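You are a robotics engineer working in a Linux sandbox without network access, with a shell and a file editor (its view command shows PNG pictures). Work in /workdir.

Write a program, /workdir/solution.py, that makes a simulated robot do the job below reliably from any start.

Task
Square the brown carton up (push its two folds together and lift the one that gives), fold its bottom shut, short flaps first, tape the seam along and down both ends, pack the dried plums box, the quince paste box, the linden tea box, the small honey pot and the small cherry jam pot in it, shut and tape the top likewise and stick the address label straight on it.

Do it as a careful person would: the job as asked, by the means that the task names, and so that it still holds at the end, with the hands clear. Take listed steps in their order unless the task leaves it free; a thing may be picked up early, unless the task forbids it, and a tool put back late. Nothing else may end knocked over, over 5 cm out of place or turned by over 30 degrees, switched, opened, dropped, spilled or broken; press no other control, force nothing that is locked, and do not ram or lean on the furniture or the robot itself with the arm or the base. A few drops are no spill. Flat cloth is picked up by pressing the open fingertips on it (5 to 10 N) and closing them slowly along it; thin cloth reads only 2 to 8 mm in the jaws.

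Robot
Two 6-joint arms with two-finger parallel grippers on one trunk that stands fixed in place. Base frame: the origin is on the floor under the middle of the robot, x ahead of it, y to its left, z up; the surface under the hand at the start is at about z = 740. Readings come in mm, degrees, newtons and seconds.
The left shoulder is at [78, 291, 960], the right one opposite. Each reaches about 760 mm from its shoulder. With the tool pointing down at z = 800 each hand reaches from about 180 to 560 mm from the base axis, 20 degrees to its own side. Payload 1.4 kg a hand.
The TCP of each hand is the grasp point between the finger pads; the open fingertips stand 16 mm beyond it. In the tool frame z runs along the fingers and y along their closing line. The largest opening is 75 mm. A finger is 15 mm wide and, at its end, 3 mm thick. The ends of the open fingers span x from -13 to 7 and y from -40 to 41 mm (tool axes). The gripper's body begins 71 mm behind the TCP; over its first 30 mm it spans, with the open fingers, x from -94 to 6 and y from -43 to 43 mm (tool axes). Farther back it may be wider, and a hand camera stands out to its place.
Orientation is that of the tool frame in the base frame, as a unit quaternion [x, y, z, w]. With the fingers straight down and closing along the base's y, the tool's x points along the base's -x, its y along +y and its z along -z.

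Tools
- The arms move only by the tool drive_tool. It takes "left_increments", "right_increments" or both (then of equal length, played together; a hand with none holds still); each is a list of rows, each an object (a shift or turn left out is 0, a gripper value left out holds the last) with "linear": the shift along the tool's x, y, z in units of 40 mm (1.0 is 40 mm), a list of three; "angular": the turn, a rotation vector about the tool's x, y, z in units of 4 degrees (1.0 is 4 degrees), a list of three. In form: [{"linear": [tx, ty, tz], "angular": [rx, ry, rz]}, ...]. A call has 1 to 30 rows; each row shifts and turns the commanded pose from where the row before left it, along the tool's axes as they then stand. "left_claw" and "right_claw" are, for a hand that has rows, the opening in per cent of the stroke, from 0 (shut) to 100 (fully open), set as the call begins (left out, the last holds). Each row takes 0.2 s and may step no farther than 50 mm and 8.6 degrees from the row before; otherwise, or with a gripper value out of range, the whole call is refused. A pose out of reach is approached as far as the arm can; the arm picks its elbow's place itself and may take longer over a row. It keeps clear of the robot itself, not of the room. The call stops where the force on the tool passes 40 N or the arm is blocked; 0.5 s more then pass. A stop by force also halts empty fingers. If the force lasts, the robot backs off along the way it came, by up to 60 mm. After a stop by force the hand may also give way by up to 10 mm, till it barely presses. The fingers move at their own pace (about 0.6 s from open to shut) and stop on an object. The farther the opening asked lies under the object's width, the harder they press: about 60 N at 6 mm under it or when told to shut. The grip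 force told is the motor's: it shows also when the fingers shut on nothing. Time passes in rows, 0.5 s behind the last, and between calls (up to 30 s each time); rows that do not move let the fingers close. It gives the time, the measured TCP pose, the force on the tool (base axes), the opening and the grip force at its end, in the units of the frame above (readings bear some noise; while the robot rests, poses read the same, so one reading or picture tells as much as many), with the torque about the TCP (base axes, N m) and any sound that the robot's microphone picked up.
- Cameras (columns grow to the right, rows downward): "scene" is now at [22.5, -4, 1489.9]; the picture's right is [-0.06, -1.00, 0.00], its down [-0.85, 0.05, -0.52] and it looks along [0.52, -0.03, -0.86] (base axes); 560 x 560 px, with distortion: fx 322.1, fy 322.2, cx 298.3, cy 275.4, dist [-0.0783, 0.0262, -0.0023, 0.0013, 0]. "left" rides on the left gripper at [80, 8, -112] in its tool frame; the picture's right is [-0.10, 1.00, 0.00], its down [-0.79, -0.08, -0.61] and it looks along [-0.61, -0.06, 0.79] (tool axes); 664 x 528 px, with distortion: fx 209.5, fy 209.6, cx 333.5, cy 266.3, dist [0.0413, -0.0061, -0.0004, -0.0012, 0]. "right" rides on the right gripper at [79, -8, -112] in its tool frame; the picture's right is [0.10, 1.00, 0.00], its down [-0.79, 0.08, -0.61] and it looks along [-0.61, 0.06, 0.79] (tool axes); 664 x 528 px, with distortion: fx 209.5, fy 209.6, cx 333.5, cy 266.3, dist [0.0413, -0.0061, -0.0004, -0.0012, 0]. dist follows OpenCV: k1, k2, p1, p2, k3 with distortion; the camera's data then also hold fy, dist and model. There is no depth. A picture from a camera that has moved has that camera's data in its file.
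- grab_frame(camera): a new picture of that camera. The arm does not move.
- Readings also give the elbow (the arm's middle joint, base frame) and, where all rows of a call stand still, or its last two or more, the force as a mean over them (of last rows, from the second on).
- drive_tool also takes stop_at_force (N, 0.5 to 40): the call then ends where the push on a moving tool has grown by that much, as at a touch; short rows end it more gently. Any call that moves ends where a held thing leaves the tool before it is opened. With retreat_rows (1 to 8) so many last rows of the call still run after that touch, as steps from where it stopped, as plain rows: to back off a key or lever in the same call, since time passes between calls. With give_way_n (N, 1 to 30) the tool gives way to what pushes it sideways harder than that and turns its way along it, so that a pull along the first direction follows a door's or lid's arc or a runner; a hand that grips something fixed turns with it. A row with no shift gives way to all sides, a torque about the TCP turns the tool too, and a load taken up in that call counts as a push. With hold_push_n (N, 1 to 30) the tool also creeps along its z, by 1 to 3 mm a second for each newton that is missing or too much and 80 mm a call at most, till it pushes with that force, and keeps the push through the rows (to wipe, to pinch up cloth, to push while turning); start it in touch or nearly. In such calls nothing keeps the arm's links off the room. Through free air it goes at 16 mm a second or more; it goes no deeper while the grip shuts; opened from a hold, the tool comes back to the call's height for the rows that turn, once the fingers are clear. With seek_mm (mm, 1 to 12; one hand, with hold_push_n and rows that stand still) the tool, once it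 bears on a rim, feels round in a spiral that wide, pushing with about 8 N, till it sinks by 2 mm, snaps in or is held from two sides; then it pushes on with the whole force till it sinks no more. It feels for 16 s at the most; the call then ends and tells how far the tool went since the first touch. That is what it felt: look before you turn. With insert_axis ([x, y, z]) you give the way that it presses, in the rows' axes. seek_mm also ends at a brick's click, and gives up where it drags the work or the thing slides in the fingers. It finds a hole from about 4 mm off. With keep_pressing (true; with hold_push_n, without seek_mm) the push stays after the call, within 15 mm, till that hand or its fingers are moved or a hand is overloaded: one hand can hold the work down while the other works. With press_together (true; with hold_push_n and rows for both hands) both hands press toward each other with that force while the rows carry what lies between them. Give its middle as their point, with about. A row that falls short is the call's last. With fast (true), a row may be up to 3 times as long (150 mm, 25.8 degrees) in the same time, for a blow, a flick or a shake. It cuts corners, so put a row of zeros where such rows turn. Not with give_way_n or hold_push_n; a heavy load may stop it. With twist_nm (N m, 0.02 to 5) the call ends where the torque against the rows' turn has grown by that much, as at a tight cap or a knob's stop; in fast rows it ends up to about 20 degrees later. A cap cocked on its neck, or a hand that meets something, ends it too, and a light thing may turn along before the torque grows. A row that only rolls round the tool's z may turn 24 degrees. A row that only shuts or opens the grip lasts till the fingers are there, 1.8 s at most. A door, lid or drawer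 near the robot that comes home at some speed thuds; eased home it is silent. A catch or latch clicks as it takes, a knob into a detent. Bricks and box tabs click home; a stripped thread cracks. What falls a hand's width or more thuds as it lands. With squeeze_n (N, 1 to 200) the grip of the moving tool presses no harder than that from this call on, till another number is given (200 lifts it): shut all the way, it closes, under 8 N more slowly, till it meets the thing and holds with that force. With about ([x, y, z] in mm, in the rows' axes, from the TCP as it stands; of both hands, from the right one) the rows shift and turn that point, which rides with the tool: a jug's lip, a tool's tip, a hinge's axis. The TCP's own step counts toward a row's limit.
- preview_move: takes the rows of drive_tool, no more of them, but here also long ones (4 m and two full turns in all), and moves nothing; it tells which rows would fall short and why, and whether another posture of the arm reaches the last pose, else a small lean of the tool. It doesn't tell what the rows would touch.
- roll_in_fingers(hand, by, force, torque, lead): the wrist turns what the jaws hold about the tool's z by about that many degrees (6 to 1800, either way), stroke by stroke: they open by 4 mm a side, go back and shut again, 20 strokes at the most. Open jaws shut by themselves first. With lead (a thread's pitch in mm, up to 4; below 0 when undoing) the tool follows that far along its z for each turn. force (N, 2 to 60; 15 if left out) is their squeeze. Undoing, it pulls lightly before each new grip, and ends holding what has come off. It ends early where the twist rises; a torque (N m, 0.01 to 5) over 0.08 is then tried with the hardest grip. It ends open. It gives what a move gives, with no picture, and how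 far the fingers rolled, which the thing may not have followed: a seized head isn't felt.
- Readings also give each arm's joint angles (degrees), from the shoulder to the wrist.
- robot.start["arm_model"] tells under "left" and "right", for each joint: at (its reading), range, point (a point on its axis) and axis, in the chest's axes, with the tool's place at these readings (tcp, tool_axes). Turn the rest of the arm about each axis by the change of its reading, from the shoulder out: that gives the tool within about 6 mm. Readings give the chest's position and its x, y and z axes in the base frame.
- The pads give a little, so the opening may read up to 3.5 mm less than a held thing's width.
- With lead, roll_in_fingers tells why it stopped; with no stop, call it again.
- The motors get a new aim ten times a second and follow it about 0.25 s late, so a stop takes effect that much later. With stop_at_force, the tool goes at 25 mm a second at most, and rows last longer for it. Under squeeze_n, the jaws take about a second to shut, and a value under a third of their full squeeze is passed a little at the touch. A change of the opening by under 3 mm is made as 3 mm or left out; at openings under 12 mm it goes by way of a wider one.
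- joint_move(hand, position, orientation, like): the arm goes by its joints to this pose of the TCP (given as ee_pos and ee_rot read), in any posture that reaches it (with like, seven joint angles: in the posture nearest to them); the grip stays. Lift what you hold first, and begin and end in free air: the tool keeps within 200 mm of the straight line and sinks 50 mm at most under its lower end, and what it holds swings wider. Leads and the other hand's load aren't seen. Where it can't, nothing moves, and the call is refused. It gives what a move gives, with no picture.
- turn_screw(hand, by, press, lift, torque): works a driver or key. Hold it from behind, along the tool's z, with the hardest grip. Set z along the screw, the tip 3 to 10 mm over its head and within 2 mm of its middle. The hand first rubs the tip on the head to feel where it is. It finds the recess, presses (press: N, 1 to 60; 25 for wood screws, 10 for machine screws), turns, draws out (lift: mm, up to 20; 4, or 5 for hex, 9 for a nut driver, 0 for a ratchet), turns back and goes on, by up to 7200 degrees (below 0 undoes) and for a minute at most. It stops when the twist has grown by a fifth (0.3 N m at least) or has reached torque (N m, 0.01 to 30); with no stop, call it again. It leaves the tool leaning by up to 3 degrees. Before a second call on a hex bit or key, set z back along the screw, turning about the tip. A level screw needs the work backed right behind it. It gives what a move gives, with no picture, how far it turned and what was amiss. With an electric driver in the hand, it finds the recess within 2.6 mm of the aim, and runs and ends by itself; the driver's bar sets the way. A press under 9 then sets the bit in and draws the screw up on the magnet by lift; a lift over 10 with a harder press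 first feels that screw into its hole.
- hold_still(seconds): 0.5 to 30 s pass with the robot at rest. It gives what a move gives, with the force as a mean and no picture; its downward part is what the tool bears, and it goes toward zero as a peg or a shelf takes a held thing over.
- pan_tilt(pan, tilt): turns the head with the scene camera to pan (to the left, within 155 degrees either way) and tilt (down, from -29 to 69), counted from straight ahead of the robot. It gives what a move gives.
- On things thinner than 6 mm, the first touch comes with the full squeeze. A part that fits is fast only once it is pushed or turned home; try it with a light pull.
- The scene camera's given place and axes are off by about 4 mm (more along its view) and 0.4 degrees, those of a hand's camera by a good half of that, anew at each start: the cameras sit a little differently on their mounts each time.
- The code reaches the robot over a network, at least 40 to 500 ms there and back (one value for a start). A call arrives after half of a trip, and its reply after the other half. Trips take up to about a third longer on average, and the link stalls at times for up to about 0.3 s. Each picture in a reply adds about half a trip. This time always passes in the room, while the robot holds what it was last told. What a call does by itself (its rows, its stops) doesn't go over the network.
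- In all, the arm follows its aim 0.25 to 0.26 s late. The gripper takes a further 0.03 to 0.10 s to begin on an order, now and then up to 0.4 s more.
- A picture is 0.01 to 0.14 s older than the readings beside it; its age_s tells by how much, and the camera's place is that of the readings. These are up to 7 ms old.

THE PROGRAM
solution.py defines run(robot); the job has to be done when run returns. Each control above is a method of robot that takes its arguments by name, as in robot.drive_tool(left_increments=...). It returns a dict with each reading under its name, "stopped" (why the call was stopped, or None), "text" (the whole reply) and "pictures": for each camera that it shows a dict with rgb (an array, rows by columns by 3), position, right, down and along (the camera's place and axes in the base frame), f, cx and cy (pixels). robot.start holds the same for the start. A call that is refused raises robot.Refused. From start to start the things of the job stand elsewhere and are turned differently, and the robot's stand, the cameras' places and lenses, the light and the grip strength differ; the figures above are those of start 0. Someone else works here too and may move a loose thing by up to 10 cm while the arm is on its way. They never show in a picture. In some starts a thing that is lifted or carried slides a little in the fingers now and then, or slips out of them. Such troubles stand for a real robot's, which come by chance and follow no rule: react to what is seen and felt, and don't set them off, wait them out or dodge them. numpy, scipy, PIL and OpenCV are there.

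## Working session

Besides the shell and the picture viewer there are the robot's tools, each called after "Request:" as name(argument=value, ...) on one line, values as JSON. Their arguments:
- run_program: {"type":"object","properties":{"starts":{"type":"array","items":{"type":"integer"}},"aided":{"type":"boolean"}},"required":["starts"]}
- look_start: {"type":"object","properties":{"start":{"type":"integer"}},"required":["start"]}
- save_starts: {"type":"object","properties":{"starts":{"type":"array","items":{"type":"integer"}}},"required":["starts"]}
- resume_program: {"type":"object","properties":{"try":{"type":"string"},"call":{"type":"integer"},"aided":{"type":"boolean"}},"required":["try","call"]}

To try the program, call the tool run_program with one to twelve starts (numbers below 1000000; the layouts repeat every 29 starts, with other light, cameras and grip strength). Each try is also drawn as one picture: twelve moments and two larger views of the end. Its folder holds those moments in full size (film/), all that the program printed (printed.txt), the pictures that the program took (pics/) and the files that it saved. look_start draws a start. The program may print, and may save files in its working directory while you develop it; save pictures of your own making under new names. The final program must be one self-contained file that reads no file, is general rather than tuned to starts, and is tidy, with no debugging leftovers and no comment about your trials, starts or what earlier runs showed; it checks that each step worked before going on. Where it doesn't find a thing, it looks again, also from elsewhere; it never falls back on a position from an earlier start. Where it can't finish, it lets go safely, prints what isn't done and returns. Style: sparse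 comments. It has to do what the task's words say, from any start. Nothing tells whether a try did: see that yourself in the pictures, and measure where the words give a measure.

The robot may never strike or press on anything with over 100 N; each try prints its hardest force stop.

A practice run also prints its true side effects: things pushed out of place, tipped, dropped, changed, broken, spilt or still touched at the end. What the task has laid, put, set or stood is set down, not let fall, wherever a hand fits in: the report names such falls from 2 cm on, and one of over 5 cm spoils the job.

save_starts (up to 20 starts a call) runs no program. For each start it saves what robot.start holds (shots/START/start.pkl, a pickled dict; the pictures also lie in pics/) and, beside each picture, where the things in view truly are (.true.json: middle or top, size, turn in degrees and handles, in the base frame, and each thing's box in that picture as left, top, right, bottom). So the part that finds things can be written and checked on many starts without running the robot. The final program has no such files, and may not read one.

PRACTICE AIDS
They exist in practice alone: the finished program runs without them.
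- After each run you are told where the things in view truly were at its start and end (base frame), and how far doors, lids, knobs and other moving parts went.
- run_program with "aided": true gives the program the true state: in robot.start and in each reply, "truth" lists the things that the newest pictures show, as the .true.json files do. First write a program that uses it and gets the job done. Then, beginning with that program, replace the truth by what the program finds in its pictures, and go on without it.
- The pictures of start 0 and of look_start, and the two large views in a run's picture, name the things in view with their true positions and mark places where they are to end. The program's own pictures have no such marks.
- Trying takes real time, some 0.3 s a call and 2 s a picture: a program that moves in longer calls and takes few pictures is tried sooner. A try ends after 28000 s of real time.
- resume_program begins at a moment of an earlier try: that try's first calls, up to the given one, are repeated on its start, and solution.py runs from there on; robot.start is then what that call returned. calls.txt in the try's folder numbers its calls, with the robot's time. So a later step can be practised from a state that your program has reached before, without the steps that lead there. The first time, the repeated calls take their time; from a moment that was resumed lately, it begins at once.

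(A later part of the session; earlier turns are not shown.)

```bash
cd /workdir; cat src/c_stroke.py dev/rig.py; cat solution.py; cat dev/dry.py dev/last.sh
```

```text
from b_motion import *


# ---------------------------------------------------------------- choosing how to hold the tool

TIP = np.array([-1., 0, 15])


def attitudes():
    leans = [(0, 0)] + [(lean, way) for lean in range(12, 85, 12) for way in np.arange(0, 360, 360 / round(lean / 2.6))]
    return np.array([turn(level(way), lean) @ DOWN @ turn(Z, roll) for lean, way in leans for roll in range(0, 360, 15)])


ATTITUDES = attitudes()


def place_tool(axes, points, point=TIP):
    poses = np.tile(np.eye(4), (len(axes), 1, 1))
    poses[:, :3, :3], poses[:, :3, 3] = axes, points - axes @ point
    return poses


def stroke_room(mover, arm, poses, blocks, point=TIP, ignore=('carton',)):
    """How good each pose is for touching something at a point of the tool: clearance in mm, capped."""
    q, reach = arm.joints(poses)
    score = np.full(len(poses), -99.)
    good = np.flatnonzero(reach > 2)
    if len(good):
        balls = arm.balls(q[good])
        away = np.linalg.norm(balls[0, :, :3] - apply(poses[good[0]], point), axis=1)
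        excused = np.clip(16 - away / 5, 0, None) + 99 * (away < 10)
        near = np.min([(box_distance(balls, *b) + excused).min(-1) for b in blocks], 0)
        far = mover.room(arm, q[good], 0, ignore, alone=True)
        score[good] = np.minimum.reduce([near, far + 10, reach[good] * 1.5, np.full(len(good), 22)])
    return q, score


def plan_stroke(mover, arm, keys, point=TIP, ignore=('carton',)):
    """Tool axes for each key (a place for the point, and the blocks about it), turning as little as it can."""
    layers, total = [], None
    for place, blocks in keys:
        q, score = stroke_room(mover, arm, place_tool(ATTITUDES, place, point), blocks, point, ignore)
        best = np.argsort(-score + np.abs(q - [0, 30, 90, 20, 90, 0]) @ [0, .01, .01, .02, .03, .01])[:500]
        best = best[score[best] > -99]
        if not len(best):
            raise Trouble('the %s hand cannot reach a place' % arm.side)
        q, cost = q[best], (22 - score[best]) ** 2 / 10
        back = None
        if layers:
            change = np.linalg.norm((q[:, None] - layers[-1][1]) * [1, 1, 1, 1, 1, .6], axis=-1)
            steps = total + (change / 15) ** 2
            back, cost = steps.argmin(1), cost + steps.min(1)
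        layers.append((best, q, back, score[best]))
        total = cost
    pick, axes, scores = total.argmin(), [], []
    for best, _, back, score in layers[::-1]:
        axes.insert(0, ATTITUDES[best[pick]])
        scores.insert(0, score[pick])
        pick = None if back is None else back[pick]
    return np.array(axes), np.array(scores)


def blend(axes, marks, values):
    return Slerp(marks, Rotation.from_matrix(axes))(np.clip(values, marks[0], marks[-1])).as_matrix()


# ---------------------------------------------------------------- the standing carton

HALF = np.array([111.7, 76.5, 50.5])      # to the middle of the card; x runs along the seam
FLAP, CARD = 75.5, 3.5
SHORT_FLAPS, LONG_FLAPS = ((1, 0), (-1, 0)), ((0, 1), (0, -1))


def flap_frame(box, flap, angle, end=1):
    """At the hinge: x along it, y out of the flap's outer face, z toward its free edge."""
    out = np.array([*flap, 0.])
    hinge = out * HALF + Z * end * (HALF[2] - CARD * abs(flap[0]))
    c, s = np.cos(np.radians(angle)), np.sin(np.radians(angle))
    y, z = out * c + Z * end * s, Z * end * c - out * s
    return box @ frame(hinge, np.c_[np.cross(y, z), y, z])


def panels(box, angles):
    """The walls and the upper flaps as blocks."""
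    blocks = []
    for flap in SHORT_FLAPS + LONG_FLAPS:
        width = 2 * HALF[abs(flap[0])]
        blocks.append(block(flap_frame(box, flap, 0) @ frame([0, 0, -88]), [width + CARD, CARD, 176]))
        blocks.append(block(flap_frame(box, flap, angles[flap]) @ frame([0, 0, FLAP / 2]), [width - 9, CARD, FLAP]))
    return blocks


def screen(point, normal, thick=16):
    """An upright partition that keeps two hands apart."""
    return block(frame(point + Z * 200, turn(Z, heading(normal))), [thick, 420, 600])
"""dev wrapper round Mover: logging, truth, resume state, dry runs"""
import sys,pickle,glob,traceback; sys.path[:0]=['/workdir/src','/workdir/dev']
from c_stroke import *
np.set_printoptions(precision=1,suppress=True,linewidth=190)
LOG=open('log.txt','w')
def log(*a): print(*a,file=LOG,flush=True)
CAL={'left':([0.07,-0.24,1.23,-1.04,1.12,5.24],[-1.8,-1.9,0,-0.05,-0.39,0.03]),'right':([-0.16,-0.6,1.43,-1.2,0.25,6.6],[2.3,-1.5,-4,0.06,0.09,0.09])}
def P(x,y,z,yaw=0,pitch=0,roll=0): return frame([x,y,z],turn(Z,yaw)@turn(Y,-pitch)@DOWN@turn(Z,roll))
def tip(T,t=(0,0,15)): return T@frame(-np.array(t,float))
class Rig(Mover):
    dry=None; states=[]
    def __init__(s,robot):
        real=robot.start
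        if 'arm_model' not in real or 'left' not in real.get('pictures',{}): robot.start=pickle.load(open('/workdir/shots/12/start.pkl','rb'))
        super().__init__(robot); robot.start=s.reply=real; s.mem={}; s.n=0; s.k=0
        for h,a in s.arms.items():
            a.offset=np.array(CAL[h][0]); a.lens=nudge(a.lens,np.array(CAL[h][1])); a.read(real); a.reset()
        rec=s.dry[0] if s.dry else None
        if real['time']>0 and not s.dry:
            for f in sorted(glob.glob('/workdir/runs/*/state.pkl'))[::-1]:
                r=[r for r in pickle.load(open(f,'rb')) if abs(r[0]-real['time'])<.06 and np.allclose(r[1],list(real['left_ee_pos'])+list(real['right_ee_pos']),atol=.5)]
                if r: rec=r[-1]; log('resumed',f); break
            else: raise Trouble('no state')
        if rec:
            arms,s.mem=pickle.loads(rec[2])
            for h in SIDES: vars(s.arms[h]).update(vars(arms[h]))
        s.blocks=s.mem.setdefault('blocks',s.blocks)
        s.world(real.get('truth') or [])
    def world(s,truth):
        for t in truth:
            if 'size' in t and 'centre' in t and not t['name'].startswith(('brown','address')) and not(t['name']=='red tape gun' and s.mem.get('held')):
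                if t['name']!='leaflet': s.blocks[t['name']]=[block(frame(t['centre'],turn(Z,t['yaw'])),t['size'])]
        s.blocks.setdefault('leaflet',[block(frame([790,-50,880]),[80,420,280])])
    def keep(s,r):
        if s.dry: return
        s.states.append((r['time'],list(r['left_ee_pos'])+list(r['right_ee_pos']),pickle.dumps((s.arms,s.mem)))); pickle.dump(s.states,open('state.pkl','wb'))
    def take(s,r):
        s.n+=1
        if s.dry:
            for a in s.arms.values(): a.read_q=a.aim-a.offset; a.read_pose=a.forward(a.read_q)
            return r
        super().take(r); s.keep(r)
        extra=[l for l in r['text'].split('\n') if not l.startswith(('left_','right_','time','chest','head','left joints','right joints','stops so far')) and l]
        if extra: log('   TEXT',*extra)
        if 'out of reach' in r['text']: raise Trouble('fell short')
        return r
    def drive(s,paths,leads=None,**k):
        n=max(map(len,paths.values())); B={}
        for a in s.arms.values():
            B[a]=a.balls(np.array(padded(paths.get(a,[a.aim]),n))-a.offset+np.array(padded((leads or {}).get(a,[a.lead]),n)))
        o=['%s self %.0f'%(a.side,d) for a in paths for d in[s.self_room(B[a]).min()] if d<0]
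        d=ball_distance(*B.values()).min(); o+=['arms %.0f'%d]*int(d<30)
        for a in paths:
            b=a.balls(paths[a])
            o+=['%s %s %.0f'%(a.side,nm,d) for nm,bl in s.blocks.items() if nm not in('carton','table') for d in [min(box_distance(b,*x).min() for x in bl)] if d<3]
        if o: (print if s.dry else log)('WARN line',[f for f in traceback.extract_stack() if f.filename.endswith('solution.py')][-1].lineno,*o)
        ok=super().drive(paths,leads,**k)
        if not ok: s.keep(s.reply)
        return ok
    def grip(s,a,mm,**k):
        if s.dry: a.width=mm
        w=super().grip(a,mm,**k); log(a.side,'grip',w); return w
    def force(s,a):
        lag=a.sent_q-a.read_q-a.rub*DEADBAND*.7; M=np.degrees(a.jacobian(a.q)[1][:3].T/1000/STIFFNESS[:,None])/DEADBAND[:,None]
        return np.linalg.lstsq(M,lag/DEADBAND,rcond=None)[0]
    def rep(s,*arms):
        for a in arms: log('  ',a.side,'at',a.pose[:3,3],'err',gap(a.goal,a.pose),'F',s.force(a),'w',a.width)
    def wait(s,t): s.take(s.robot.hold_still(seconds=t))
    def look(s,c):
        g=s.robot.grab_frame(camera=c); p=g['pictures'][c]
        T=camera_pose(p) if c=='scene' else s.arms[c].pose@s.arms[c].lens
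        if not s.dry: pickle.dump((c,p,T,{h:(a.pose,a.width) for h,a in s.arms.items()},g.get('truth')),open('shot%02d.pkl'%s.k,'wb'))
        s.k+=1; s.truth={t['name']:t for t in g.get('truth') or []}
        if not s.dry: s.world(s.truth.values()); s.keep(g if 'left_ee_pos' in g else dict(s.reply,time=g.get('time',-1)))
        return p
    def box(s,cams=('scene',),guess=None):
        """true carton frame: origin mid box, x to right wall, y to front wall, z to top"""
        if s.dry:
            if guess is not None: s.mem['B']=guess
            B=s.mem['B']; s.a=s.mem['a']
        else:
            T={}
            for c in cams: s.look(c); T.update(s.truth)
            a=next((t['now'] for n,t in T.items() if n.endswith(('left wall','right wall'))),None) or next((180-t['now'] for n,t in T.items() if n.endswith('back wall')),90)
            c,n=np.cos(np.radians(a)),np.sin(np.radians(a)); k=153.
            mid={'front':np.array([0,k/2]),'back':np.array([k*c,k/2-k*n]),'left':np.array([-111.5+k*c/2,k/2-k*n/2]),'right':np.array([111.5+k*c/2,k/2-k*n/2])}
            P_,Q=[],[]; fl=s.mem.setdefault('flaps',{})
            for nm,t in T.items():
                w=nm.split()
                if nm=='brown carton': P_.append([0,k/2,0]); Q.append(t['centre'])
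                elif nm=='brown carton inside': P_.append([0,0,-44.5]); Q.append(t['top'])
                elif nm.endswith('wall'): P_.append([*mid[w[2]],0]); Q.append(t['centre'])
                elif nm.endswith('flap'): P_.append([*mid[w[2]],(51 if w[2] in('front','back') else 47)*(1 if w[3]=='top' else -1)]); Q.append(t['pivot']); fl[w[2][0]+w[3][0]]=t['now']
            P_,Q=np.array(P_),np.array(Q); R,res=Rotation.align_vectors(Q-Q.mean(0),P_-P_.mean(0)); R=R.as_matrix()
            B=frame(Q.mean(0)-R@P_.mean(0),R)
            log('#%d t=%.0f BOX a=%.1f'%(s.k-1,s.reply['time'],a),B[:3,3],'x',(B[:3,0]*100).round(),'z',(B[:3,2]*100).round(),'res %.1f'%(res/len(Q)**.5),' '.join('%s%s=%.0f'%(n.split()[2][0],n.split()[3][0],t['now']) for n,t in sorted(T.items()) if 'flap' in n and abs(t['now'])>1.5))
            s.a=s.mem['a']=a; s.mem['B']=B
        fl=s.mem.get('flaps',{}); ext=[51+76*max(max(np.cos(np.radians(fl.get(w+e,0))),0) for w in 'fblr') for e in 'bt']
        s.blocks['carton']=[block(B@frame([0,0,(ext[1]-ext[0])/2]),[227,157,sum(ext)])]
        if not s.dry: s.keep(dict(s.reply))
        return B
def mframe(B):
    y=B[:3,0]*np.sign(B[1,0]); return frame(B[:3,3],turn(Z,heading(y)-90))
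def uframe(B):
    """standing carton: x along the seam toward the left, z up"""
    x=B[:3,0]*np.sign(B[1,0]); return frame(B[:3,3],turn(Z,heading(x)))
def describe(R): z=R[:,2]; return '(lean %.0f to %.0f, x to %.0f)'%(np.degrees(np.arccos(-z[2])),heading(z),heading(R[:,0]))
def flap_plan(b,arm,U,flap,marks,angles,pair=None,radius=55,along=0,wall=None):
    keys=[]
    for m in marks:
        an={**angles,flap:m}
        if pair: an[pair]=m
        keys.append((apply(flap_frame(U,flap,m),[along,4+22*(m==0),radius+15*(m==0)]),panels(U,an)+([wall] if wall else [])))
    axes,sc=plan_stroke(b,arm,keys)
    (print if b.dry else log)(arm.side,flap,sc,*[describe(R) for R in axes])
    def path(A,out=0,N=0):
        F=[flap_frame(U,flap,a) for a in A]
        return arm,place_tool(blend(axes,marks,A),np.array([apply(f,[along,4+out,radius]) for f in F])),np.array([-f[:3,1] for f in F])*np.reshape(N,(-1,1))
    return path
import sys; sys.path.insert(0,'/workdir/dev')
from rig import *
def palm(M,h,g,out=0,beta=50):
    s=SIGN[h]; d=turn(Y,-g)@-Z; z=np.cos(np.radians(beta))*d-s*np.sin(np.radians(beta))*Y
    x=-s*np.cos(np.radians(beta))*Y-np.sin(np.radians(beta))*d
    return M@tip(frame([0,s*(113+out),0],np.c_[x,np.cross(z,x),z]),(6,0,15))
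def run(robot):
    b=Rig(robot); L,R=b.left,b.right
    M=frame([0,0,15])@mframe(b.box()); g=10
    for a in(L,R): b.grip(a,70); b.travel(a,palm(M,a.side,g,35,55)); b.slide(a,palm(M,a.side,g,6,55))
    def mv(Ms,N,**k):
        b.push(*[(a,[palm(m,a.side,g,0,55) for m in Ms],np.outer(np.broadcast_to(N,len(Ms)),-SIGN[a.side]*M[:3,1])) for a in(L,R)],**k)
    mv([M]*5,np.linspace(0,8,5)); b.box(); b.rep(L,R)
    U=frame([0,0,40])@M
    for k in range(2):
        mv(line(M,U,10),8,rest=0)
        for i in range(3): b.box(); b.wait(.5)
        b.rep(L,R)
        mv(line(U,M,10),8); b.box()
"""dry run of solution.py: python3 dev/dry.py RUN CALL  (or START -)"""
import sys,os,pickle,glob,re,json; sys.path[:0]=['/workdir/src','/workdir/dev','/workdir']
os.makedirs('/tmp/dry',exist_ok=True); os.chdir('/tmp/dry')
from rig import *
run,call=sys.argv[1:3]; n=12 if call!='-' else run
st=pickle.load(open('/workdir/shots/%s/start.pkl'%n,'rb'))
truth=json.load(open('/workdir/shots/%s/pics/000_scene.true.json'%n))['things']; rec=None
if call!='-':
    d=glob.glob('/workdir/runs/%03d_*'%int(run))[0]
    l=[l for l in open(d+'/calls.txt') if re.match(r'\s*%s\b'%call,l)][0]; t=float(re.findall(r'[\d.]+',l)[1])
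    recs=pickle.load(open(d+'/state.pkl','rb')); rec=min(recs[::-1],key=lambda r:abs(r[0]-t))
    if abs(rec[0]-t)>.06: print('NO STATE at',l.strip(),'nearest',rec[0])
    if 'blocks' in pickle.loads(rec[2])[1]: truth=[]
    else: truth=[t for t in truth if 'gun' not in t['name']]
st['truth']=truth
class Mock:
    start=st
    class Refused(Exception): pass
    def grab_frame(s,camera): return st
    def hold_still(s,**k): return st
    def drive_tool(s,**k): return dict(st,stopped=None,text='')
    preview_move=drive_tool; pan_tilt=hold_still
Rig.dry=[rec]
import solution
try: solution.run(Mock()); print('dry ok')
except Trouble as e:
    import traceback; fr=traceback.extract_tb(e.__traceback__); print('TROUBLE',e,[(os.path.basename(f.filename),f.lineno) for f in fr[1:]])
    tb=e.__traceback__
    while tb.tb_next: tb=tb.tb_next
    L=tb.tb_frame.f_locals
    for k in('poses','pose'):
        if k in L and 'arm' in L:
            p=np.reshape(L[k],(-1,4,4)); q,r=L['arm'].joints(p); print('row',r.argmin(),'of',len(r),'q',q[r.argmin()],'at',p[r.argmin()][:3,3]); break
#!/bin/bash
# usage: last.sh 'sed-selection of scene pics' [cols] [crop] [scale]
cd /workdir; R=$(ls -d runs/* | tail -1); echo $R; cut -c1-200 $R/log.txt | tail -n ${N:-60}; tail -5 $R/printed.txt
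python3 dev/mont.py $(ls $R/pics/*${C:-scene}.png | grep -v 000_ | sed -n "${1:-p}") -c ${2:-3} -s ${4:-1.3} -b ${3:-170,80,450,320}
```

```bash
cd /workdir; cat dev/steps.py; cat dev/rig0.py | head -150; cat dev/mont.py dev/view.py dev/cam.py
```

```text
from rig0 import *
def tip(T,t=(0,0,15)): return T@frame(-np.array(t,float))
def kframe(b):
    t={x['name']:x for x in b.robot.start['truth']}['brown carton']
    return frame([*t['centre'][:2],740],turn(Z,t['yaw']+90))
def box(b,cams=('scene',)):
    """true carton frame: origin mid box, x to right wall, y to front wall, z to top"""
    T={}
    if getattr(b,'dry',0) and 'B' in b.mem: b.a=b.mem['a']; return b.mem['B']
    if getattr(b,'dry',0) and 'K' in b.mem: b.a=60; return b.mem['K']@frame([0,0,75],np.c_[-Y,-Z,X])
    for c in cams: b.look(c); T.update(b.truth)
    a=next(t['now'] for n,t in T.items() if n.endswith(('left wall','right wall'))) if any(n.endswith(('left wall','right wall')) for n in T) else 90
    c,s=np.cos(np.radians(a)),np.sin(np.radians(a)); k=146.5+3.5*c
    mid={'front':np.array([0,73.25]),'back':np.array([k*c,73.25-k*s]),'left':np.array([-108.25+k*c/2,73.25-k*s/2]),'right':np.array([108.25+k*c/2,73.25-k*s/2])}
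    P_,Q=[],[]
    for n,t in T.items():
        w=n.split()
        if n=='brown carton': P_.append([0,73.25,0]); Q.append(t['centre'])
        elif n=='brown carton inside': P_.append([0,-3,-45]); Q.append(t['top'])
        elif n.endswith('wall'): P_.append([*mid[w[2]],0]); Q.append(t['centre'])
        elif n.endswith('flap'): P_.append([*mid[w[2]],(51 if w[2] in('front','back') else 47)*(1 if w[3]=='top' else -1)]); Q.append(t['pivot'])
    P_,Q=np.array(P_),np.array(Q); R,res=Rotation.align_vectors(Q-Q.mean(0),P_-P_.mean(0)); R=R.as_matrix()
    B=frame(Q.mean(0)-R@P_.mean(0),R)
    log(b.n,'  BOX a=%.1f'%a,B[:3,3],'x',(B[:3,0]*100).round(),'z',(B[:3,2]*100).round(),'res %.1f'%(res/len(Q)**.5),' '.join('%s_%s=%.0f'%(n.split()[2][:2],n.split()[3][0],t['now']) for n,t in sorted(T.items()) if 'flap' in n and abs(t['now'])>1.5))
    b.a=b.mem['a']=a; b.mem['B']=B; return B
def kfrom(B): return frame([*apply(B,[0,73.25,0])[:2],740],turn(Z,heading(B[:3,0])+90))
def drag(b,h,K,K2,N=6):
    at=lambda K,z=0:tip(K@frame([0,-50,10+z],turn(Y,-20)@DOWN))
    b.jgo(h,at(K,100)); b.go(h,at(K,8),at(K),mm=12)
    k=h[0].upper(); P_=lambda p,F:b.push(**{k:p,'F'+k:F})
    P_([at(K)]*3,np.outer([.4,.7,1],-Z*N))
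    d=unit(K2[:3,3]-K[:3,3]); P_(line(at(K),at(K2),6),-Z*N+d*N*.4); P_([at(K2)]*2,-Z*N*.5); P_(line(at(K2),at(K2,100),15),0)
def sqL(K,a,out=0,z=0): return K@tip(frame([0,113+out,z-2+np.interp(a,[60,115],[0,2])],turn(X,-np.interp(a,[0,60,120],[30,30,58]))@DOWN))
def sqR(K,a,out=0,z=0):
    t=np.radians(a); R=turn(X,np.interp(a,[8,30,90],[6,6,-18]))@turn(Y,-np.interp(a,[10,70],[0,20]))@DOWN
    return K@tip(frame([0,-110-150*np.cos(t)-out,150*np.sin(t)+6+z],R),(0,6,15-np.interp(a,[2,60],[12,10])))
def sqF(K,a):
    t=np.radians(a); d=np.array([0,220+150*np.cos(t),-150*np.sin(t)]); F=np.interp(a,[8,17,30,45,60,90],[22,15,8.5,5.5,4.2,3.2])
    return K[:3,:3]@(unit(d)*F-Z*np.interp(a,[20,60,90],[0,1.2,6]))
def sqgo(b,K,A,D=-Z*4):
    F=np.array([sqF(K,a) for a in A])
    b.push([sqL(K,a) for a in A],[sqR(K,a) for a in A],D-F*[1,1,0],F)
def square(b,K):
    up=frame([0,0,90]); D=-Z*4; t=np.linspace(0,1,6)[1:]; y=K[:3,1]
    b.grip('left',0); b.grip('right',0)
    b.jgo('left',up@sqL(K,2,6)); b.jgo('right',up@sqR(K,2,12))
    b.go('left',sqL(K,2,6,15),sqL(K,2,6,2)); b.go('right',sqR(K,2,12,15),sqR(K,2,12,2))
    b.push(L=[sqL(K,2,6)]*3,FL=np.outer([.4,.7,1],D))
    b.push([sqL(K,2,6-6*s) for s in t],[sqR(K,2,12-12*s) for s in t],D,0)
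    F=np.outer(np.linspace(0,22,11)[1:],y)
    b.push([sqL(K,2)]*10,[sqR(K,2)]*10,D-F,F)
    sqgo(b,K,np.arange(3,10.1,1)); box(b)
    sqgo(b,K,np.arange(11,30.1,1.5)); box(b)
    sqgo(b,K,np.arange(32,60.1,2)); box(b)
ROLLER=np.array([206,-33,0.])
def gframe(b):
    t={x['name']:x for x in b.robot.start['truth']}['red tape gun']
    return frame(t['centre'],turn(Z,t['yaw']))@frame([-66.7,-17.7,0])
GRIP=frame([12,0,-3],turn(Y,-35)@DOWN)
def pickgun(b,G,GRIP=GRIP):
    T=G@GRIP; a=b.right
    b.jgo('right',frame([0,0,110])@T); b.go('right',T@frame([0,0,-50]),T,mm=12,rest=4); b.grip('right',0)
    a.weight=4.2; a.middle=apply(inverse(GRIP),[100,10,0])
    b.go('right',frame([0,0,20])@T,mm=4); b.go('right',frame([0,0,200])@T,rest=5)
def gunpose(p,th,out=-90,GRIP=GRIP):
    z=level(out); return frame(p,np.c_[-Z,np.cross(z,-Z),z]@turn(Z,-th))@frame(-ROLLER)@GRIP
BACK=frame([25,0,-3],turn(Y,-20)@DOWN@turn(Z,180))
def park(b,G2,GRIP=GRIP):
    a=b.right; T=G2@GRIP
    b.go('right',frame([0,0,100])@T,mm=12); b.go('right',frame([0,0,10])@T,frame([0,0,-3])@T,mm=6); a.weight=0; b.push(R=[T]*3)
    b.grip('right',100); b.go('right',frame([0,0,170])@T); b.mem['G']=G2
def vR(K,a,w=36,back=0):
    t=np.radians(a); lean=np.interp(a,[50,100,175],[40,35,4]); l=np.radians(lean)
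    d2=w*np.sin(l)/np.sin(t); d1=w*np.cos(l)+d2*np.cos(t)      # along right wall, along top
    c=np.array([0,-108-148*np.cos(t),148*np.sin(t)+4]); inner=c+[0,d1,0]
    return K@frame(inner,turn(X,lean)@turn(Y,-15)@DOWN)@frame([0,-w/2,-15-back])
def oR(K,a,d=128,out=0):
    t=np.radians(a); u=np.array([0,-np.cos(t),np.sin(t)]); n=np.array([0,-np.sin(t),-np.cos(t)])
    R=turn(X,np.interp(a,[90,110,150,175],[18,35,25,10]))@turn(Y,-20)@DOWN
    return K@tip(frame(np.array([0,-110,2])+u*d+n*(2+out),R)), K[:3,:3]@u, K[:3,:3]@n
def mframe(B):
    y=B[:3,0]*np.sign(B[1,0]); return frame(B[:3,3],turn(Z,heading(y)-90))
def palm(M,h,g,out=0,beta=50):
    s=SIGN[h]; d=turn(Y,-g)@-Z; z=np.cos(np.radians(beta))*d-s*np.sin(np.radians(beta))*Y
    x=-s*np.cos(np.radians(beta))*Y-np.sin(np.radians(beta))*d
    return M@tip(frame([0,s*(110+out),0],np.c_[x,np.cross(z,x),z]),(6,0,15))
def flip(b,M,M2,g0=60,g1=-30,N=6,top=905):
    for h in SIDES:
        b.free(h); b.grip(h,85); b.jgo(h,frame([0,0,70])@palm(M,h,g0,50)); b.go(h,palm(M,h,g0,50),palm(M,h,g0,10))
    def mv(Ms,gs,outs,Ns,**k):
        n=max(np.size(gs),np.size(outs),np.size(Ns),len(Ms)); Ms=Ms*(n//len(Ms)); gs,outs,Ns=[np.broadcast_to(v,n) for v in(gs,outs,Ns)]
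        F=np.array([m[:3,1]*f for m,f in zip(Ms,Ns)])
        b.push(*[[palm(m,h,g,o) for m,g,o in zip(Ms,gs,outs)] for h in SIDES],-F,F,**k)
    mv([M],g0,np.linspace(10,0,5),0); mv([M],g0,0,np.linspace(0,N,6)); box(b)
    U=frame([0,0,top-M[2,3]])@M; U2=frame([0,0,top-M2[2,3]])@M2
    mv(line(M,U,10),g0,0,N); box(b)
    mv([nudge(U,gap(U,U2)*t) for t in np.linspace(0,1,24)],np.linspace(g0,g1,24),0,N); box(b)
    mv(line(U2,M2,6),g1,0,N); box(b); mv([M2],g1,0,np.linspace(N,0,4)); mv([M2],g1,np.linspace(0,60,8),0)
import sys; sys.path[:0]=['/workdir/src','/workdir/dev']
from a_core import *
import pickle
np.set_printoptions(precision=1,suppress=True,linewidth=190)
LOG=open('log.txt','w') if __name__!='__main__' else None
def log(*a): print(*a,file=LOG,flush=True)
CAL={'left':([0.07,-0.24,1.23,-1.04,1.12,5.24],[-1.8,-1.9,0,-0.05,-0.39,0.03]),'right':([-0.16,-0.6,1.43,-1.2,0.25,6.6],[2.3,-1.5,-4,0.06,0.09,0.09])}
class Rig:
    def __init__(s,robot):
        s.robot=robot; s.last=robot.start; s.n=0; s.shots=[]
        if 'arm_model' not in robot.start or 'left' not in robot.start.get('pictures',{}):
            st=pickle.load(open('/workdir/shots/12/start.pkl','rb'))
        else: st=robot.start
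        s.arms={h:Arm(st,h) for h in SIDES}
        for h,a in s.arms.items():
            a.offset=np.array(CAL[h][0]); m=np.array(CAL[h][1]); a.lens=nudge(a.lens,m); a.read(robot.start); a.reset()
        s.mem={}
        if robot.start['time']>0:
            import glob
            for f in sorted(glob.glob('/workdir/runs/*/state.pkl'))[::-1]:
                rec=[r for r in pickle.load(open(f,'rb')) if abs(r[0]-robot.start['time'])<.06 and np.allclose(r[1],list(robot.start['left_ee_pos'])+list(robot.start['right_ee_pos']),atol=.5)]
                if rec: s.arms,s.mem=pickle.loads(rec[-1][2]); log('resumed',f); break
            else: raise Trouble('no state')
        s.left,s.right=s.arms['left'],s.arms['right']
    states=[]
    def keep(s,r):
        s.states.append((r['time'],list(r['left_ee_pos'])+list(r['right_ee_pos']),pickle.dumps((s.arms,s.mem)))); pickle.dump(s.states,open('state.pkl','wb'))
    def take(s,r):
        s.last=r; s.n+=1
        for a in s.arms.values(): a.read(r)
        s.keep(r)
        return r
    def drive(s,paths,leads={},rest=2,**kw):
        n=max(len(p) for p in paths.values())+rest; rows={}
        s.check(paths,leads,n)
        for h,p in paths.items():
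            a=s.arms[h]; l=list(leads.get(h,[a.lead]*len(p)))
            rows[h]=a.rows(list(p)+[p[-1]]*(n-len(p)),l+[l[-1]]*(n-len(l)))
        flat={h:[] for h in paths}
        for i in range(n):
            m=max(len(r[i]) for r in rows.values())
            for h in paths: flat[h]+=rows[h][i]+[{}]*(m-len(rows[h][i]))
        n=len(flat[h]); k=int(np.ceil(n/np.ceil(n/30)))
        for i in range(0,n,k):
            r=s.take(s.robot.drive_tool(**{h+'_increments':f[i:i+k] for h,f in flat.items()},**kw))
            extra=[l for l in r['text'].split('\n') if not l.startswith(('left_','right_','time','chest','head','left joints','right joints','stops so far')) and l]
            if extra: log('   TEXT',*extra)
            if 'out of reach' in r['text']: raise Trouble('fell short')
            if r['stopped']:
                log('   STOPPED',r['stopped'])
                for h in paths: s.arms[h].reset()
                return False
        return True
    def check(s,paths,leads,n):
        B={}
        for h,a in s.arms.items():
            p=list(paths.get(h,[a.aim])); l=list(leads.get(h,[a.lead]*len(p))); p=[q-a.offset+d for q,d in zip(p,l)]
            B[h]=arm_balls(a,[a.forward(q) for q in p+[p[-1]]*(n-len(p))],a.width)
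        nh=len(hand_balls(0)); o=[]
        for h in paths:
            d=box_distance(B[h][:,:nh],*PLATE).min(); o+=['%s plate %.0f'%(h,d)]*int(d<30)
            d=ball_distance(B[h][:,:nh],B[h][:,nh:nh+5]).min(); o+=['%s own %.0f'%(h,d)]*int(d<15)
        d=ball_distance(B['left'],B['right']).min(); o+=['arms %.0f'%d]*int(d<30)
        if o:
            import traceback; f=[f for f in traceback.extract_stack() if f.filename.endswith('solution.py')][-1]
            (print if getattr(s,'dry',0) else log)('WARN line',f.lineno,*o)
    def go(s,h,*poses,mm=15,deg=None,rest=2,quiet=False,**kw):
        a=s.arms[h]; p=a.solve(route([a.goal,*poses],mm,deg))
        if p is None: q,r=a.joints(route([a.goal,*poses],mm,deg)); raise Trouble('out of reach %s %s row %d/%d q %s'%(h,poses[-1][:3,3],r.argmin(),len(r),q[r.argmin()]))
        ok=s.drive({h:p},rest=rest,**kw)
        if not(quiet or s.quiet): s.rep(h)
        return ok
    def both(s,L,R,rest=2,**kw):
        ps={h:s.arms[h].solve(p) for h,p in(('left',L),('right',R))}
        for h in SIDES:
            if ps[h] is None: raise Trouble('out of reach '+h)
        ok=s.drive(ps,rest=rest,**kw); s.rep('left'); s.rep('right'); return ok
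    def push(s,L=None,R=None,FL=None,FR=None,rest=2,at={},**kw):
        ps={};ls={}
        for h,p,F in(('left',L,FL),('right',R,FR)):
            if p is None: continue
            a=s.arms[h]; ps[h]=a.solve(p)
            if ps[h] is None: q,r=a.joints(p); raise Trouble('out of reach %s row %d/%d q %s at %s'%(h,r.argmin(),len(r),q[r.argmin()],p[r.argmin()][:3,3]))
            F=np.broadcast_to(np.zeros(3) if F is None else F,(len(p),3))
            ls[h]=[a.give(q,f,at.get(h,(0,0,0))) for q,f in zip(ps[h],F)]
        ok=s.drive(ps,ls,rest=rest,**kw)
        for h in ps: s.quiet or s.rep(h)
        return ok
    def jgo(s,h,pose,deg=5,**kw):
        a=s.arms[h]; q=a.solve(pose)
        if q is None: raise Trouble('out of reach %s %s'%(h,pose[:3,3]))
        n=int(np.abs(q-a.aim).max()/deg)+1
        s.drive({h:list(np.linspace(a.aim,q,n+1)[1:])},**kw); s.rep(h)
    def rep(s,h):
        a=s.arms[h]; log(s.n,h,'at',a.pose[:3,3],'err',gap(a.goal,a.pose),'F',s.force(h),'w',a.width,*(['lag',a.sent_q-a.read_q,'q',a.q.round()] if s.verbose else []))
    verbose=False; quiet=False
    def force(s,h):
        a=s.arms[h]; lag=a.sent_q-a.read_q-a.rub*DEADBAND*.7; Jm=a.jacobian(a.q)[1][:3].T/1000
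        M=np.degrees(Jm/STIFFNESS[:,None])/DEADBAND[:,None]
        return np.linalg.lstsq(M,lag/DEADBAND,rcond=None)[0]
    def free(s,h): s.arms[h].lead=np.zeros(6)
    def grip(s,h,pct,**kw):
        if getattr(s,'dry',0): s.arms[h].width=pct*.75
        s.take(s.robot.drive_tool(**{h+'_increments':[{}],h+'_claw':pct},**kw)); log(s.n,h,'grip',s.arms[h].width,s.last[h+'_finger_force'])
    def settle(s,h,n=2):
        a=s.arms[h]
        for i in range(n):
            e=a.aim-a.q
            move=abs(e)>.15; a.rub=np.where(move,np.sign(e),a.rub)
            lag=a.sent_q-a.read_q; was=np.sign(lag-a.lead)
            lead=a.lead+np.where(move&(was==np.sign(e)),e,0)
            s.drive({h:[a.aim]},{h:[lead]},rest=1)
        s.rep(h)
    def look(s,c):
        g=s.robot.grab_frame(camera=c); s.n+=1; p=g['pictures'][c]
        T=camera_pose(p) if c=='scene' else s.arms[c].pose@s.arms[c].lens
        s.shots.append((c,p,T,{h:(a.pose,a.width) for h,a in s.arms.items()},g.get('truth')))
        pickle.dump(s.shots[-1],open('shot%02d.pkl'%(len(s.shots)-1),'wb'))
        s.truth={t['name']:t for t in g.get('truth') or []}
        return p
    def carton(s):
        s.look('scene'); o=[]
        for n,t in s.truth.items():
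            if (n.endswith('left wall') or n.endswith('right wall') or 'flap' in n and abs(t['now'])>1.5): o.append('%s=%.0f'%(''.join(w[0] for w in n.split()[2:]) if 'wall' in n else n.split()[2][:2]+'_'+n.split()[3][0],t['now']))
            if n=='brown carton': o.append('C %s yaw %s tilt %s'%(t['centre'],t['yaw'],t['tilt']))
            if n=='brown carton inside': o.append('I %s'%(t['top']))
        log('   shot',len(s.shots)-1,' '.join(o))
def P(x,y,z,yaw=0,pitch=0,roll=0):
    """yaw: heading of the lean; pitch: lean of the fingers from straight down toward that heading; roll about the fingers"""
    return frame([x,y,z],turn(Z,yaw)@turn(Y,-pitch)@DOWN@turn(Z,roll))
def viewpose(a,cam,target,ok=lambda T:True):
    best=None
    d=unit(np.array(target,float)-cam)
    for up in(25,32,18,38):
        v=np.array([0,-np.sin(np.radians(up)),np.cos(np.radians(up))])
        R0=Rotation.align_vectors([d],[v])[0].as_matrix()
        for r in range(0,360,10):
            T=frame(cam,turn(d,r)@R0)@inverse(a.lens); q=a.solve(T)
            if q is None or not ok(T): continue
            sc=np.abs((q-[0,35,85,30,90,0])*[0,.3,.3,.5,1,.5]).sum()-T[2,3]*.5
            if best is None or sc<best[0]: best=(sc,T)
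        if best: return best[1]
    raise Trouble('no view')
import sys
from PIL import Image, ImageDraw
def mont(files,out,cols=3,crop=None,scale=1.0):
    ims=[Image.open(f).convert('RGB') for f in files]
    if crop: ims=[i.crop(crop) for i in ims]
    if scale!=1: ims=[i.resize((int(i.width*scale),int(i.height*scale)),Image.LANCZOS) for i in ims]
    w=max(i.width for i in ims);h=max(i.height for i in ims);cols=min(cols,len(ims))
    W=Image.new('RGB',(w*cols,h*((len(ims)+cols-1)//cols)))
    for k,(i,f) in enumerate(zip(ims,files)):
        ImageDraw.Draw(i).text((3,3),f.split('/')[-1][:-4],fill=(255,255,0))
        W.paste(i,((k%cols)*w,(k//cols)*h))
    W.save(out)
if __name__=='__main__':
    import argparse
    a=argparse.ArgumentParser();a.add_argument('f',nargs='+');a.add_argument('-c',type=int,default=3);a.add_argument('-s',type=float,default=1);a.add_argument('-b');a.add_argument('-o',default='/workdir/dev/m.png')
    a=a.parse_args();mont(a.f,a.o,a.c,tuple(map(int,a.b.split(','))) if a.b else None,a.s)
import sys; sys.path[:0]=['/workdir/src','/workdir/dev']
from a_core import *
from cam import project
import pickle
from PIL import Image, ImageDraw
def plane(c,T,F,u0,u1,v0,v1,res=.25,grid=10,w=0):
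    """orthophoto of plane F (u right, v up)"""
    U,V=np.meshgrid(np.arange(u0,u1,res),np.arange(v1,v0,-res))
    uv,d=project(c,apply(F,np.stack([U,V,U*0+w],-1)),T[:3,3],T[:3,:3]); uv[d<1]=-9
    im=Image.fromarray(cv2.remap(c['rgb'],uv[...,0].astype('f4'),uv[...,1].astype('f4'),cv2.INTER_CUBIC));D=ImageDraw.Draw(im)
    for u in range(int(np.ceil(u0/grid)*grid),u1,grid):
        D.text(((u-u0)/res-6,0),str(u),fill=(255,255,0))
        for v in range(int(np.ceil(v0/grid)*grid),v1,grid):
            D.ellipse([(u-u0)/res-1,(v1-v)/res-1,(u-u0)/res+1,(v1-v)/res+1],fill=(0,255,255))
            if u<u0+grid: D.text((0,(v1-v)/res-5),str(v),fill=(255,255,0))
    return np.array(im)
import numpy as np, cv2
def project(c,X,pos=None,Rc=None):
    pos=c['position'] if pos is None else pos
    Rc=np.c_[c['right'],c['down'],c['along']] if Rc is None else Rc
    v=(np.asarray(X,float)-pos)@Rc; z=np.maximum(v[...,2],1e-3); x=v[...,0]/z;y=v[...,1]/z
    k1,k2,p1,p2,k3=c['dist']; r2=np.minimum(x*x+y*y,5.5); d=1+r2*(k1+r2*(k2+r2*k3))
    return np.stack([c['f']*(x*d+2*p1*x*y+p2*(r2+2*x*x))+c['cx'],c['fy']*(y*d+p1*(r2+2*y*y)+2*p2*x*y)+c['cy']],-1),v[...,2]
def ortho(c,x0,x1,y0,y1,z,res=1,pos=None,Rc=None):
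    X,Y=np.meshgrid(np.arange(x1,x0,-res),np.arange(y1,y0,-res),indexing='ij')
    uv,d=project(c,np.stack([X,Y,np.full_like(X,z,dtype=float)],-1),pos,Rc); uv[d<1]=-9
    return cv2.remap(c['rgb'],uv[...,0].astype('f4'),uv[...,1].astype('f4'),cv2.INTER_CUBIC)
```

View /workdir/start0/pics/000_scene.png

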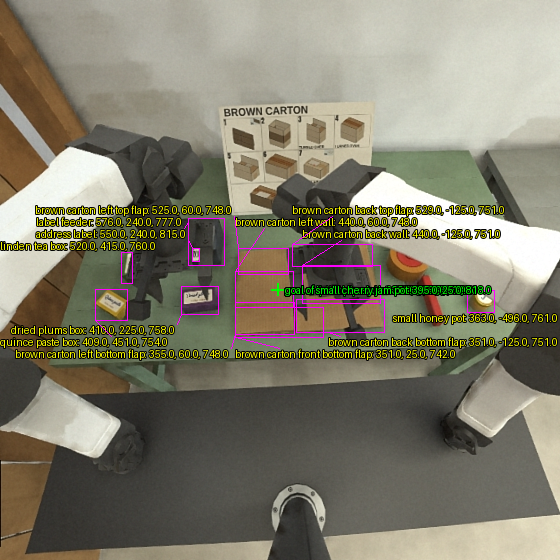

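```bash
cd /workdir; for g in 25 35 45; do sed -i "s/; g=[0-9]*/; g=$g/" solution.py; echo g $g; python3 dev/dry.py 36 138; done; cat shots/12/pics/000_scene.true.json | python3 -c "
import json,sys
d=json.load(sys.stdin)
for k in d:
    if k!='things': print(k,d[k])
for t in d['things']: print(t)
" | cut -c1-420; ls pics | head; ls dev/*.png
```

```text
g 25
TROUBLE the left hand cannot reach a pose [('solution.py', 10), ('b_motion.py', 97)]
row 0 of 1 q [ 24.2   8.7 166.1 -48.3  60.8 130.5] at [308.3  67.4 884.5]
g 35
TROUBLE the left hand cannot reach a pose [('solution.py', 10), ('b_motion.py', 97)]
row 0 of 1 q [ 26.   12.7 169.1 -60.7  65.8 125.6] at [307.8  67.3 884.2]
g 45
TROUBLE the left hand cannot reach along its path [('solution.py', 10), ('b_motion.py', 91), ('b_motion.py', 85)]
row 2 of 3 q [ 33.6  20.5 166.8 -72.6  75.8 122.9] at [314.6  39.1 883.7]
time_s 0.0
{'name': 'brown carton', 'centre': [440.0, 25.0, 742.0], 'size': [220.0, 101.0, 4.0], 'yaw': -90.0, 'tilt': 0, 'foot_top_z': [740.0, 743.0]}
{'name': 'dried plums box', 'centre': [327.0, 244.0, 758.0], 'size': [85.0, 52.0, 36.0], 'yaw': 77.0, 'tilt': 0, 'foot_top_z': [740.0, 776.0], 'box': [191, 263, 227, 289]}
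{'name': 'brown carton inside', 'top': [395.0, 25.0, 818.0], 'size': [208.0, 138.0], 'yaw': -90.0}
{'name': 'quince paste box', 'centre': [357.0, 420.0, 754.0], 'size': [75.0, 48.0, 28.0], 'yaw': -6.0, 'tilt': 0, 'foot_top_z': [740.0, 768.0], 'box': [140, 256, 165, 283]}
{'name': 'linden tea box', 'centre': [530.0, 435.0, 760.0], 'size': [75.0, 50.0, 40.0], 'yaw': -176.0, 'tilt': 0, 'foot_top_z': [740.0, 780.0], 'box': [145, 206, 162, 234]}
{'name': 'small honey pot', 'centre': [483.0, -488.0, 761.0], 'size': [52.0, 52.0, 43.0], 'yaw': 83.0, 'tilt': 0, 'foot_top_z': [740.0, 783.0], 'box': [433, 211, 454, 232]}
{'name': 'small cherry jam pot', 'centre': [563.0, -473.0, 761.0], 'size': [52.0, 52.0, 43.0], 'yaw': 130.0, 'tilt': 0, 'foot_top_z': [740.0, 783.0], 'box': [423, 192, 443, 211]}
{'name': 'address label', 'centre': [550.0, 240.0, 815.0], 'size': [76.0, 114.0, 0.0], 'yaw': -90.0, 'tilt': 0, 'foot_top_z': [814.0, 816.0], 'box': [213, 202, 219, 217]}
{'name': 'red tape gun', 'centre': [456.0, -341.0, 769.0], 'size': [307.0, 125.0, 58.0], 'yaw': 2.0, 'tilt': 0, 'foot_top_z': [740.0, 798.0], 'handles': [[363.0, -362.0, 769.0]], 'box': [376, 183, 423, 276]}
{'name': 'brown carton left bottom flap', 'centre': [355.0, 60.0, 748.0], 'handles': [[325.0, 36.0, 749.0]], 'moves': 'turns', 'axis': [0.0, -1.0, 0.03], 'pivot': [393.0, 60.0, 748.0], 'now': 0.0, 'shut_open': [90.0, 0.0], 'box': [248, 254, 297, 279]}
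{'name': 'brown carton front bottom flap', 'centre': [351.0, 25.0, 742.0], 'handles': [[321.0, 61.0, 742.0]], 'moves': 'turns', 'axis': [0.0, 1.0, 0.0], 'pivot': [389.0, 25.0, 742.0], 'now': 0.0, 'shut_open': [90.0, 0.0], 'box': [249, 255, 321, 281]}
{'name': 'brown carton left wall', 'centre': [440.0, 60.0, 748.0], 'moves': 'turns', 'axis': [-1.0, 0.0, 0.0], 'pivot': [440.0, -15.0, 749.0], 'now': 2.0, 'shut_open': [90.0, 0.0], 'box': [248, 227, 297, 256]}
{'name': 'brown carton right bottom flap', 'centre': [355.0, -160.0, 744.0], 'handles': [[325.0, -136.0, 744.0]], 'moves': 'turns', 'axis': [0.0, 1.0, -0.03], 'pivot': [393.0, -160.0, 744.0], 'now': -0.0, 'shut_open': [90.0, 0.0]}
{'name': 'brown carton left top flap', 'centre': [525.0, 60.0, 748.0], 'handles': [[555.0, 60.0, 748.0]], 'moves': 'turns', 'axis': [0.0, 1.0, -0.03], 'pivot': [487.0, 60.0, 748.0], 'now': 0.0, 'shut_open': [90.0, 0.0], 'box': [250, 208, 295, 229]}
{'name': 'brown carton back bottom flap', 'centre': [351.0, -125.0, 751.0], 'handles': [[321.0, -161.0, 751.0]], 'moves': 'turns', 'axis': [0.0, -1.0, 0.0], 'pivot': [389.0, -125.0, 751.0], 'now': 0.0, 'shut_open': [90.0, 0.0], 'box': [298, 252, 372, 278]}
{'name': 'label feeder', 'centre': [576.0, 240.0, 777.0], 'size': [120.0, 118.0, 75.0], 'yaw': -90.0, 'tilt': 0, 'foot_top_z': [740.0, 815.0], 'box': [206, 179, 237, 222]}
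dev/m.png
dev/m2.png
dev/sheet.png
```

View /workdir/dev/sheet.png

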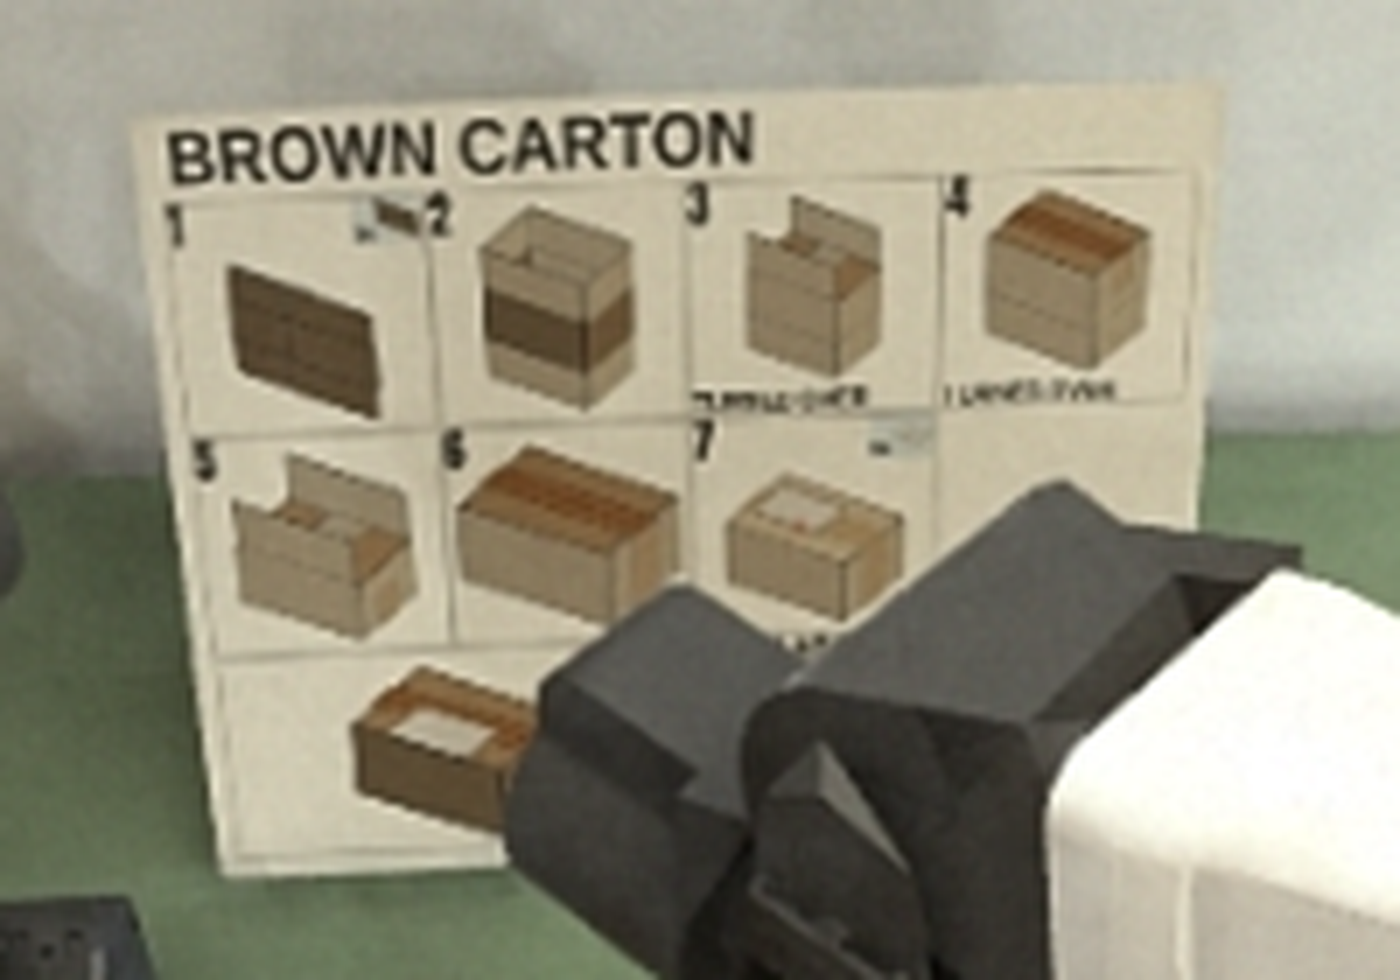

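```bash
cd /workdir; cat runs/038*/log.txt | tail -30; ls runs/038*/ runs/038*/film | head -50
```

```text
right (0, 1) [22.  18.3 21.1 17. ] (lean 48 to 30, x to 130) (lean 48 to 30, x to 130) (lean 48 to 30, x to 130) (lean 48 to 30, x to 130)
#1 t=302 BOX a=89.3 [350.8 -90.6 866.3] x [ 25. -97.  -0.] z [  -0.    0. -100.] res 0.8 lb=81 rb=83
#2 t=304 BOX a=88.0 [350.2 -89.4 868.9] x [ 29. -96.  -0.] z [   3.    1. -100.] res 0.7 bb=4 fb=4 lb=81 rb=83
     6 N 3.0 [ 0.4  7.3 57.2] [-3.5  6.  48.9] [ 0.4 -3.1  0.4] [ 4.6 -7.2 -4.4]
#3 t=307 BOX a=88.3 [351.4 -88.9 868.3] x [ 29. -96.  -0.] z [   2.    1. -100.] res 0.6 bb=8 fb=7 lb=81 rb=83
     12 N 3.9 [-0.5  9.8 54.9] [-4.   6.2 45. ] [ 0.5 -4.5  0.7] [ 4.1 -7.9 -3.2]
#4 t=309 BOX a=88.6 [352.1 -89.  867.2] x [ 29. -96.  -0.] z [   1.    0. -100.] res 0.6 bb=12 fb=8 lb=81 rb=83
     18 N 5.3 [-1.1 11.4 51.8] [-6.   6.4 39.2] [ 0.4 -6.5  1. ] [  4.7 -10.6  -3.1]
#5 t=312 BOX a=89.0 [351.7 -89.7 866.2] x [ 29. -96.  -0.] z [  -0.    0. -100.] res 0.5 bb=16 fb=11 ft=2 lb=81 rb=83
     24 N 7.0 [-1.1 12.3 49.5] [-7.2  6.1 32.4] [ 1.1 -7.9  1.3] [  4.6 -12.4  -2. ]
#6 t=315 BOX a=89.4 [353.8 -89.3 866.2] x [ 29. -96.  -0.] z [  -0.    0. -100.] res 0.6 bb=21 fb=12 lb=81 rb=84
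     32 N 8.9 [-0.5 14.9 48.2] [-7.8  5.2 23.8] [  2.4 -11.4   0.3] [  4.8 -15.9  -1.1]
#7 t=317 BOX a=89.3 [354.8 -89.1 866.2] x [ 29. -96.   0.] z [  -0.   -0. -100.] res 0.5 bb=24 bt=2 fb=11 lb=82 rb=84
     40 N 11.0 [-0.2 19.6 45.7] [-7.6  2.1 12.3] [  2.4 -15.5   0.3] [  4.3 -18.5   0.4]
#8 t=320 BOX a=88.9 [359.1 -85.6 866.2] x [ 31. -95.  -0.] z [   0.    0. -100.] res 0.7 bb=65 bt=3 fb=6 ft=-2 lb=88 rb=89
     50 N 13.4 [-1.3 -8.2 43.2] [-12.2 -10.4   0.4] [-1.  -9.9  2.3] [  3.3 -16.8   1.3]
#9 t=322 BOX a=88.7 [366.1 -82.9 866. ] x [ 31. -95.  -0.] z [   0.    0. -100.] res 0.5 bb=71 bt=8 fb=5 ft=-7 lb=88 rb=89
     60 N 8.7 [-1.6 -2.4 37.8] [-11.1 -14.3   8.6] [ 0.5 -7.4  2.6] [  5.4 -16.8   3.5]
#10 t=325 BOX a=87.4 [374.1 -77.2 865.9] x [ 32. -95.  -0.] z [  -1.   -0. -100.] res 0.6 bb=76 bt=10 fb=3 ft=-4 lb=88 rb=89
     70 N 4.4 [-0.2  3.2 31.3] [ -8.1 -15.4  20. ] [ 1.3 -5.5  3.7] [  7.1 -16.1   6.8]
#11 t=327 BOX a=87.4 [386.7 -71.5 866.2] x [ 30. -95.   0.] z [  -0.   -0. -100.] res 0.7 bb=82 bt=5 fb=2 ft=-2 lb=89 rb=90
     80 N 0.9 [ 2.3  6.2 32.5] [ -3.9 -12.9  34.5] [ 1.7 -4.4  4.3] [  6.2 -10.8   8.2]
WARN line 13 arms 30
#12 t=330 BOX a=87.4 [398.8 -66.9 866.2] x [ 28. -96.   0.] z [  -0.   -0. -100.] res 0.6 bb=78 bt=3 fb=2 ft=-2 lb=89 rb=89
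     90 N 0.0 [ 7.2  8.5 44.3] [-0.2 -7.1 48.5] [ 0.2 -2.5  2.3] [ 5.4 -8.5  8.4]
WARN line 13 arms 29
#13 t=333 BOX a=87.4 [400.4 -66.1 866.2] x [ 28. -96.   0.] z [   0.    0. -100.] res 0.7 bb=80 bt=3 fb=2 ft=-2 lb=89 rb=89
     93 N 0.0 [ 6.6  8.  44.8] [ 0.4 -4.4 50.1] [ 0.1 -2.3  2.2] [  6.8 -10.5  10.9]
WARN line 19 arms 30
#14 t=340 BOX a=87.7 [398.9 -64.7 866.3] x [ 29. -96.   0.] z [  -0.   -0. -100.] res 0.8 bb=46 lb=84 rb=88
runs/038_start12/:
calls.txt
film
film.png
log.txt
pics
printed.txt
shot00.pkl
shot01.pkl
shot02.pkl
shot03.pkl
shot04.pkl
shot05.pkl
shot06.pkl
shot07.pkl
shot08.pkl
shot09.pkl
shot10.pkl
shot11.pkl
shot12.pkl
shot13.pkl
shot14.pkl
solution.py
state.pkl

runs/038_start12/film:
00_282s.png
01_300s.png
02_302s.png
03_307s.png
04_310s.png
05_315s.png
06_318s.png
07_323s.png
08_325s.png
09_330s.png
10_333s.png
11_342s.png
```

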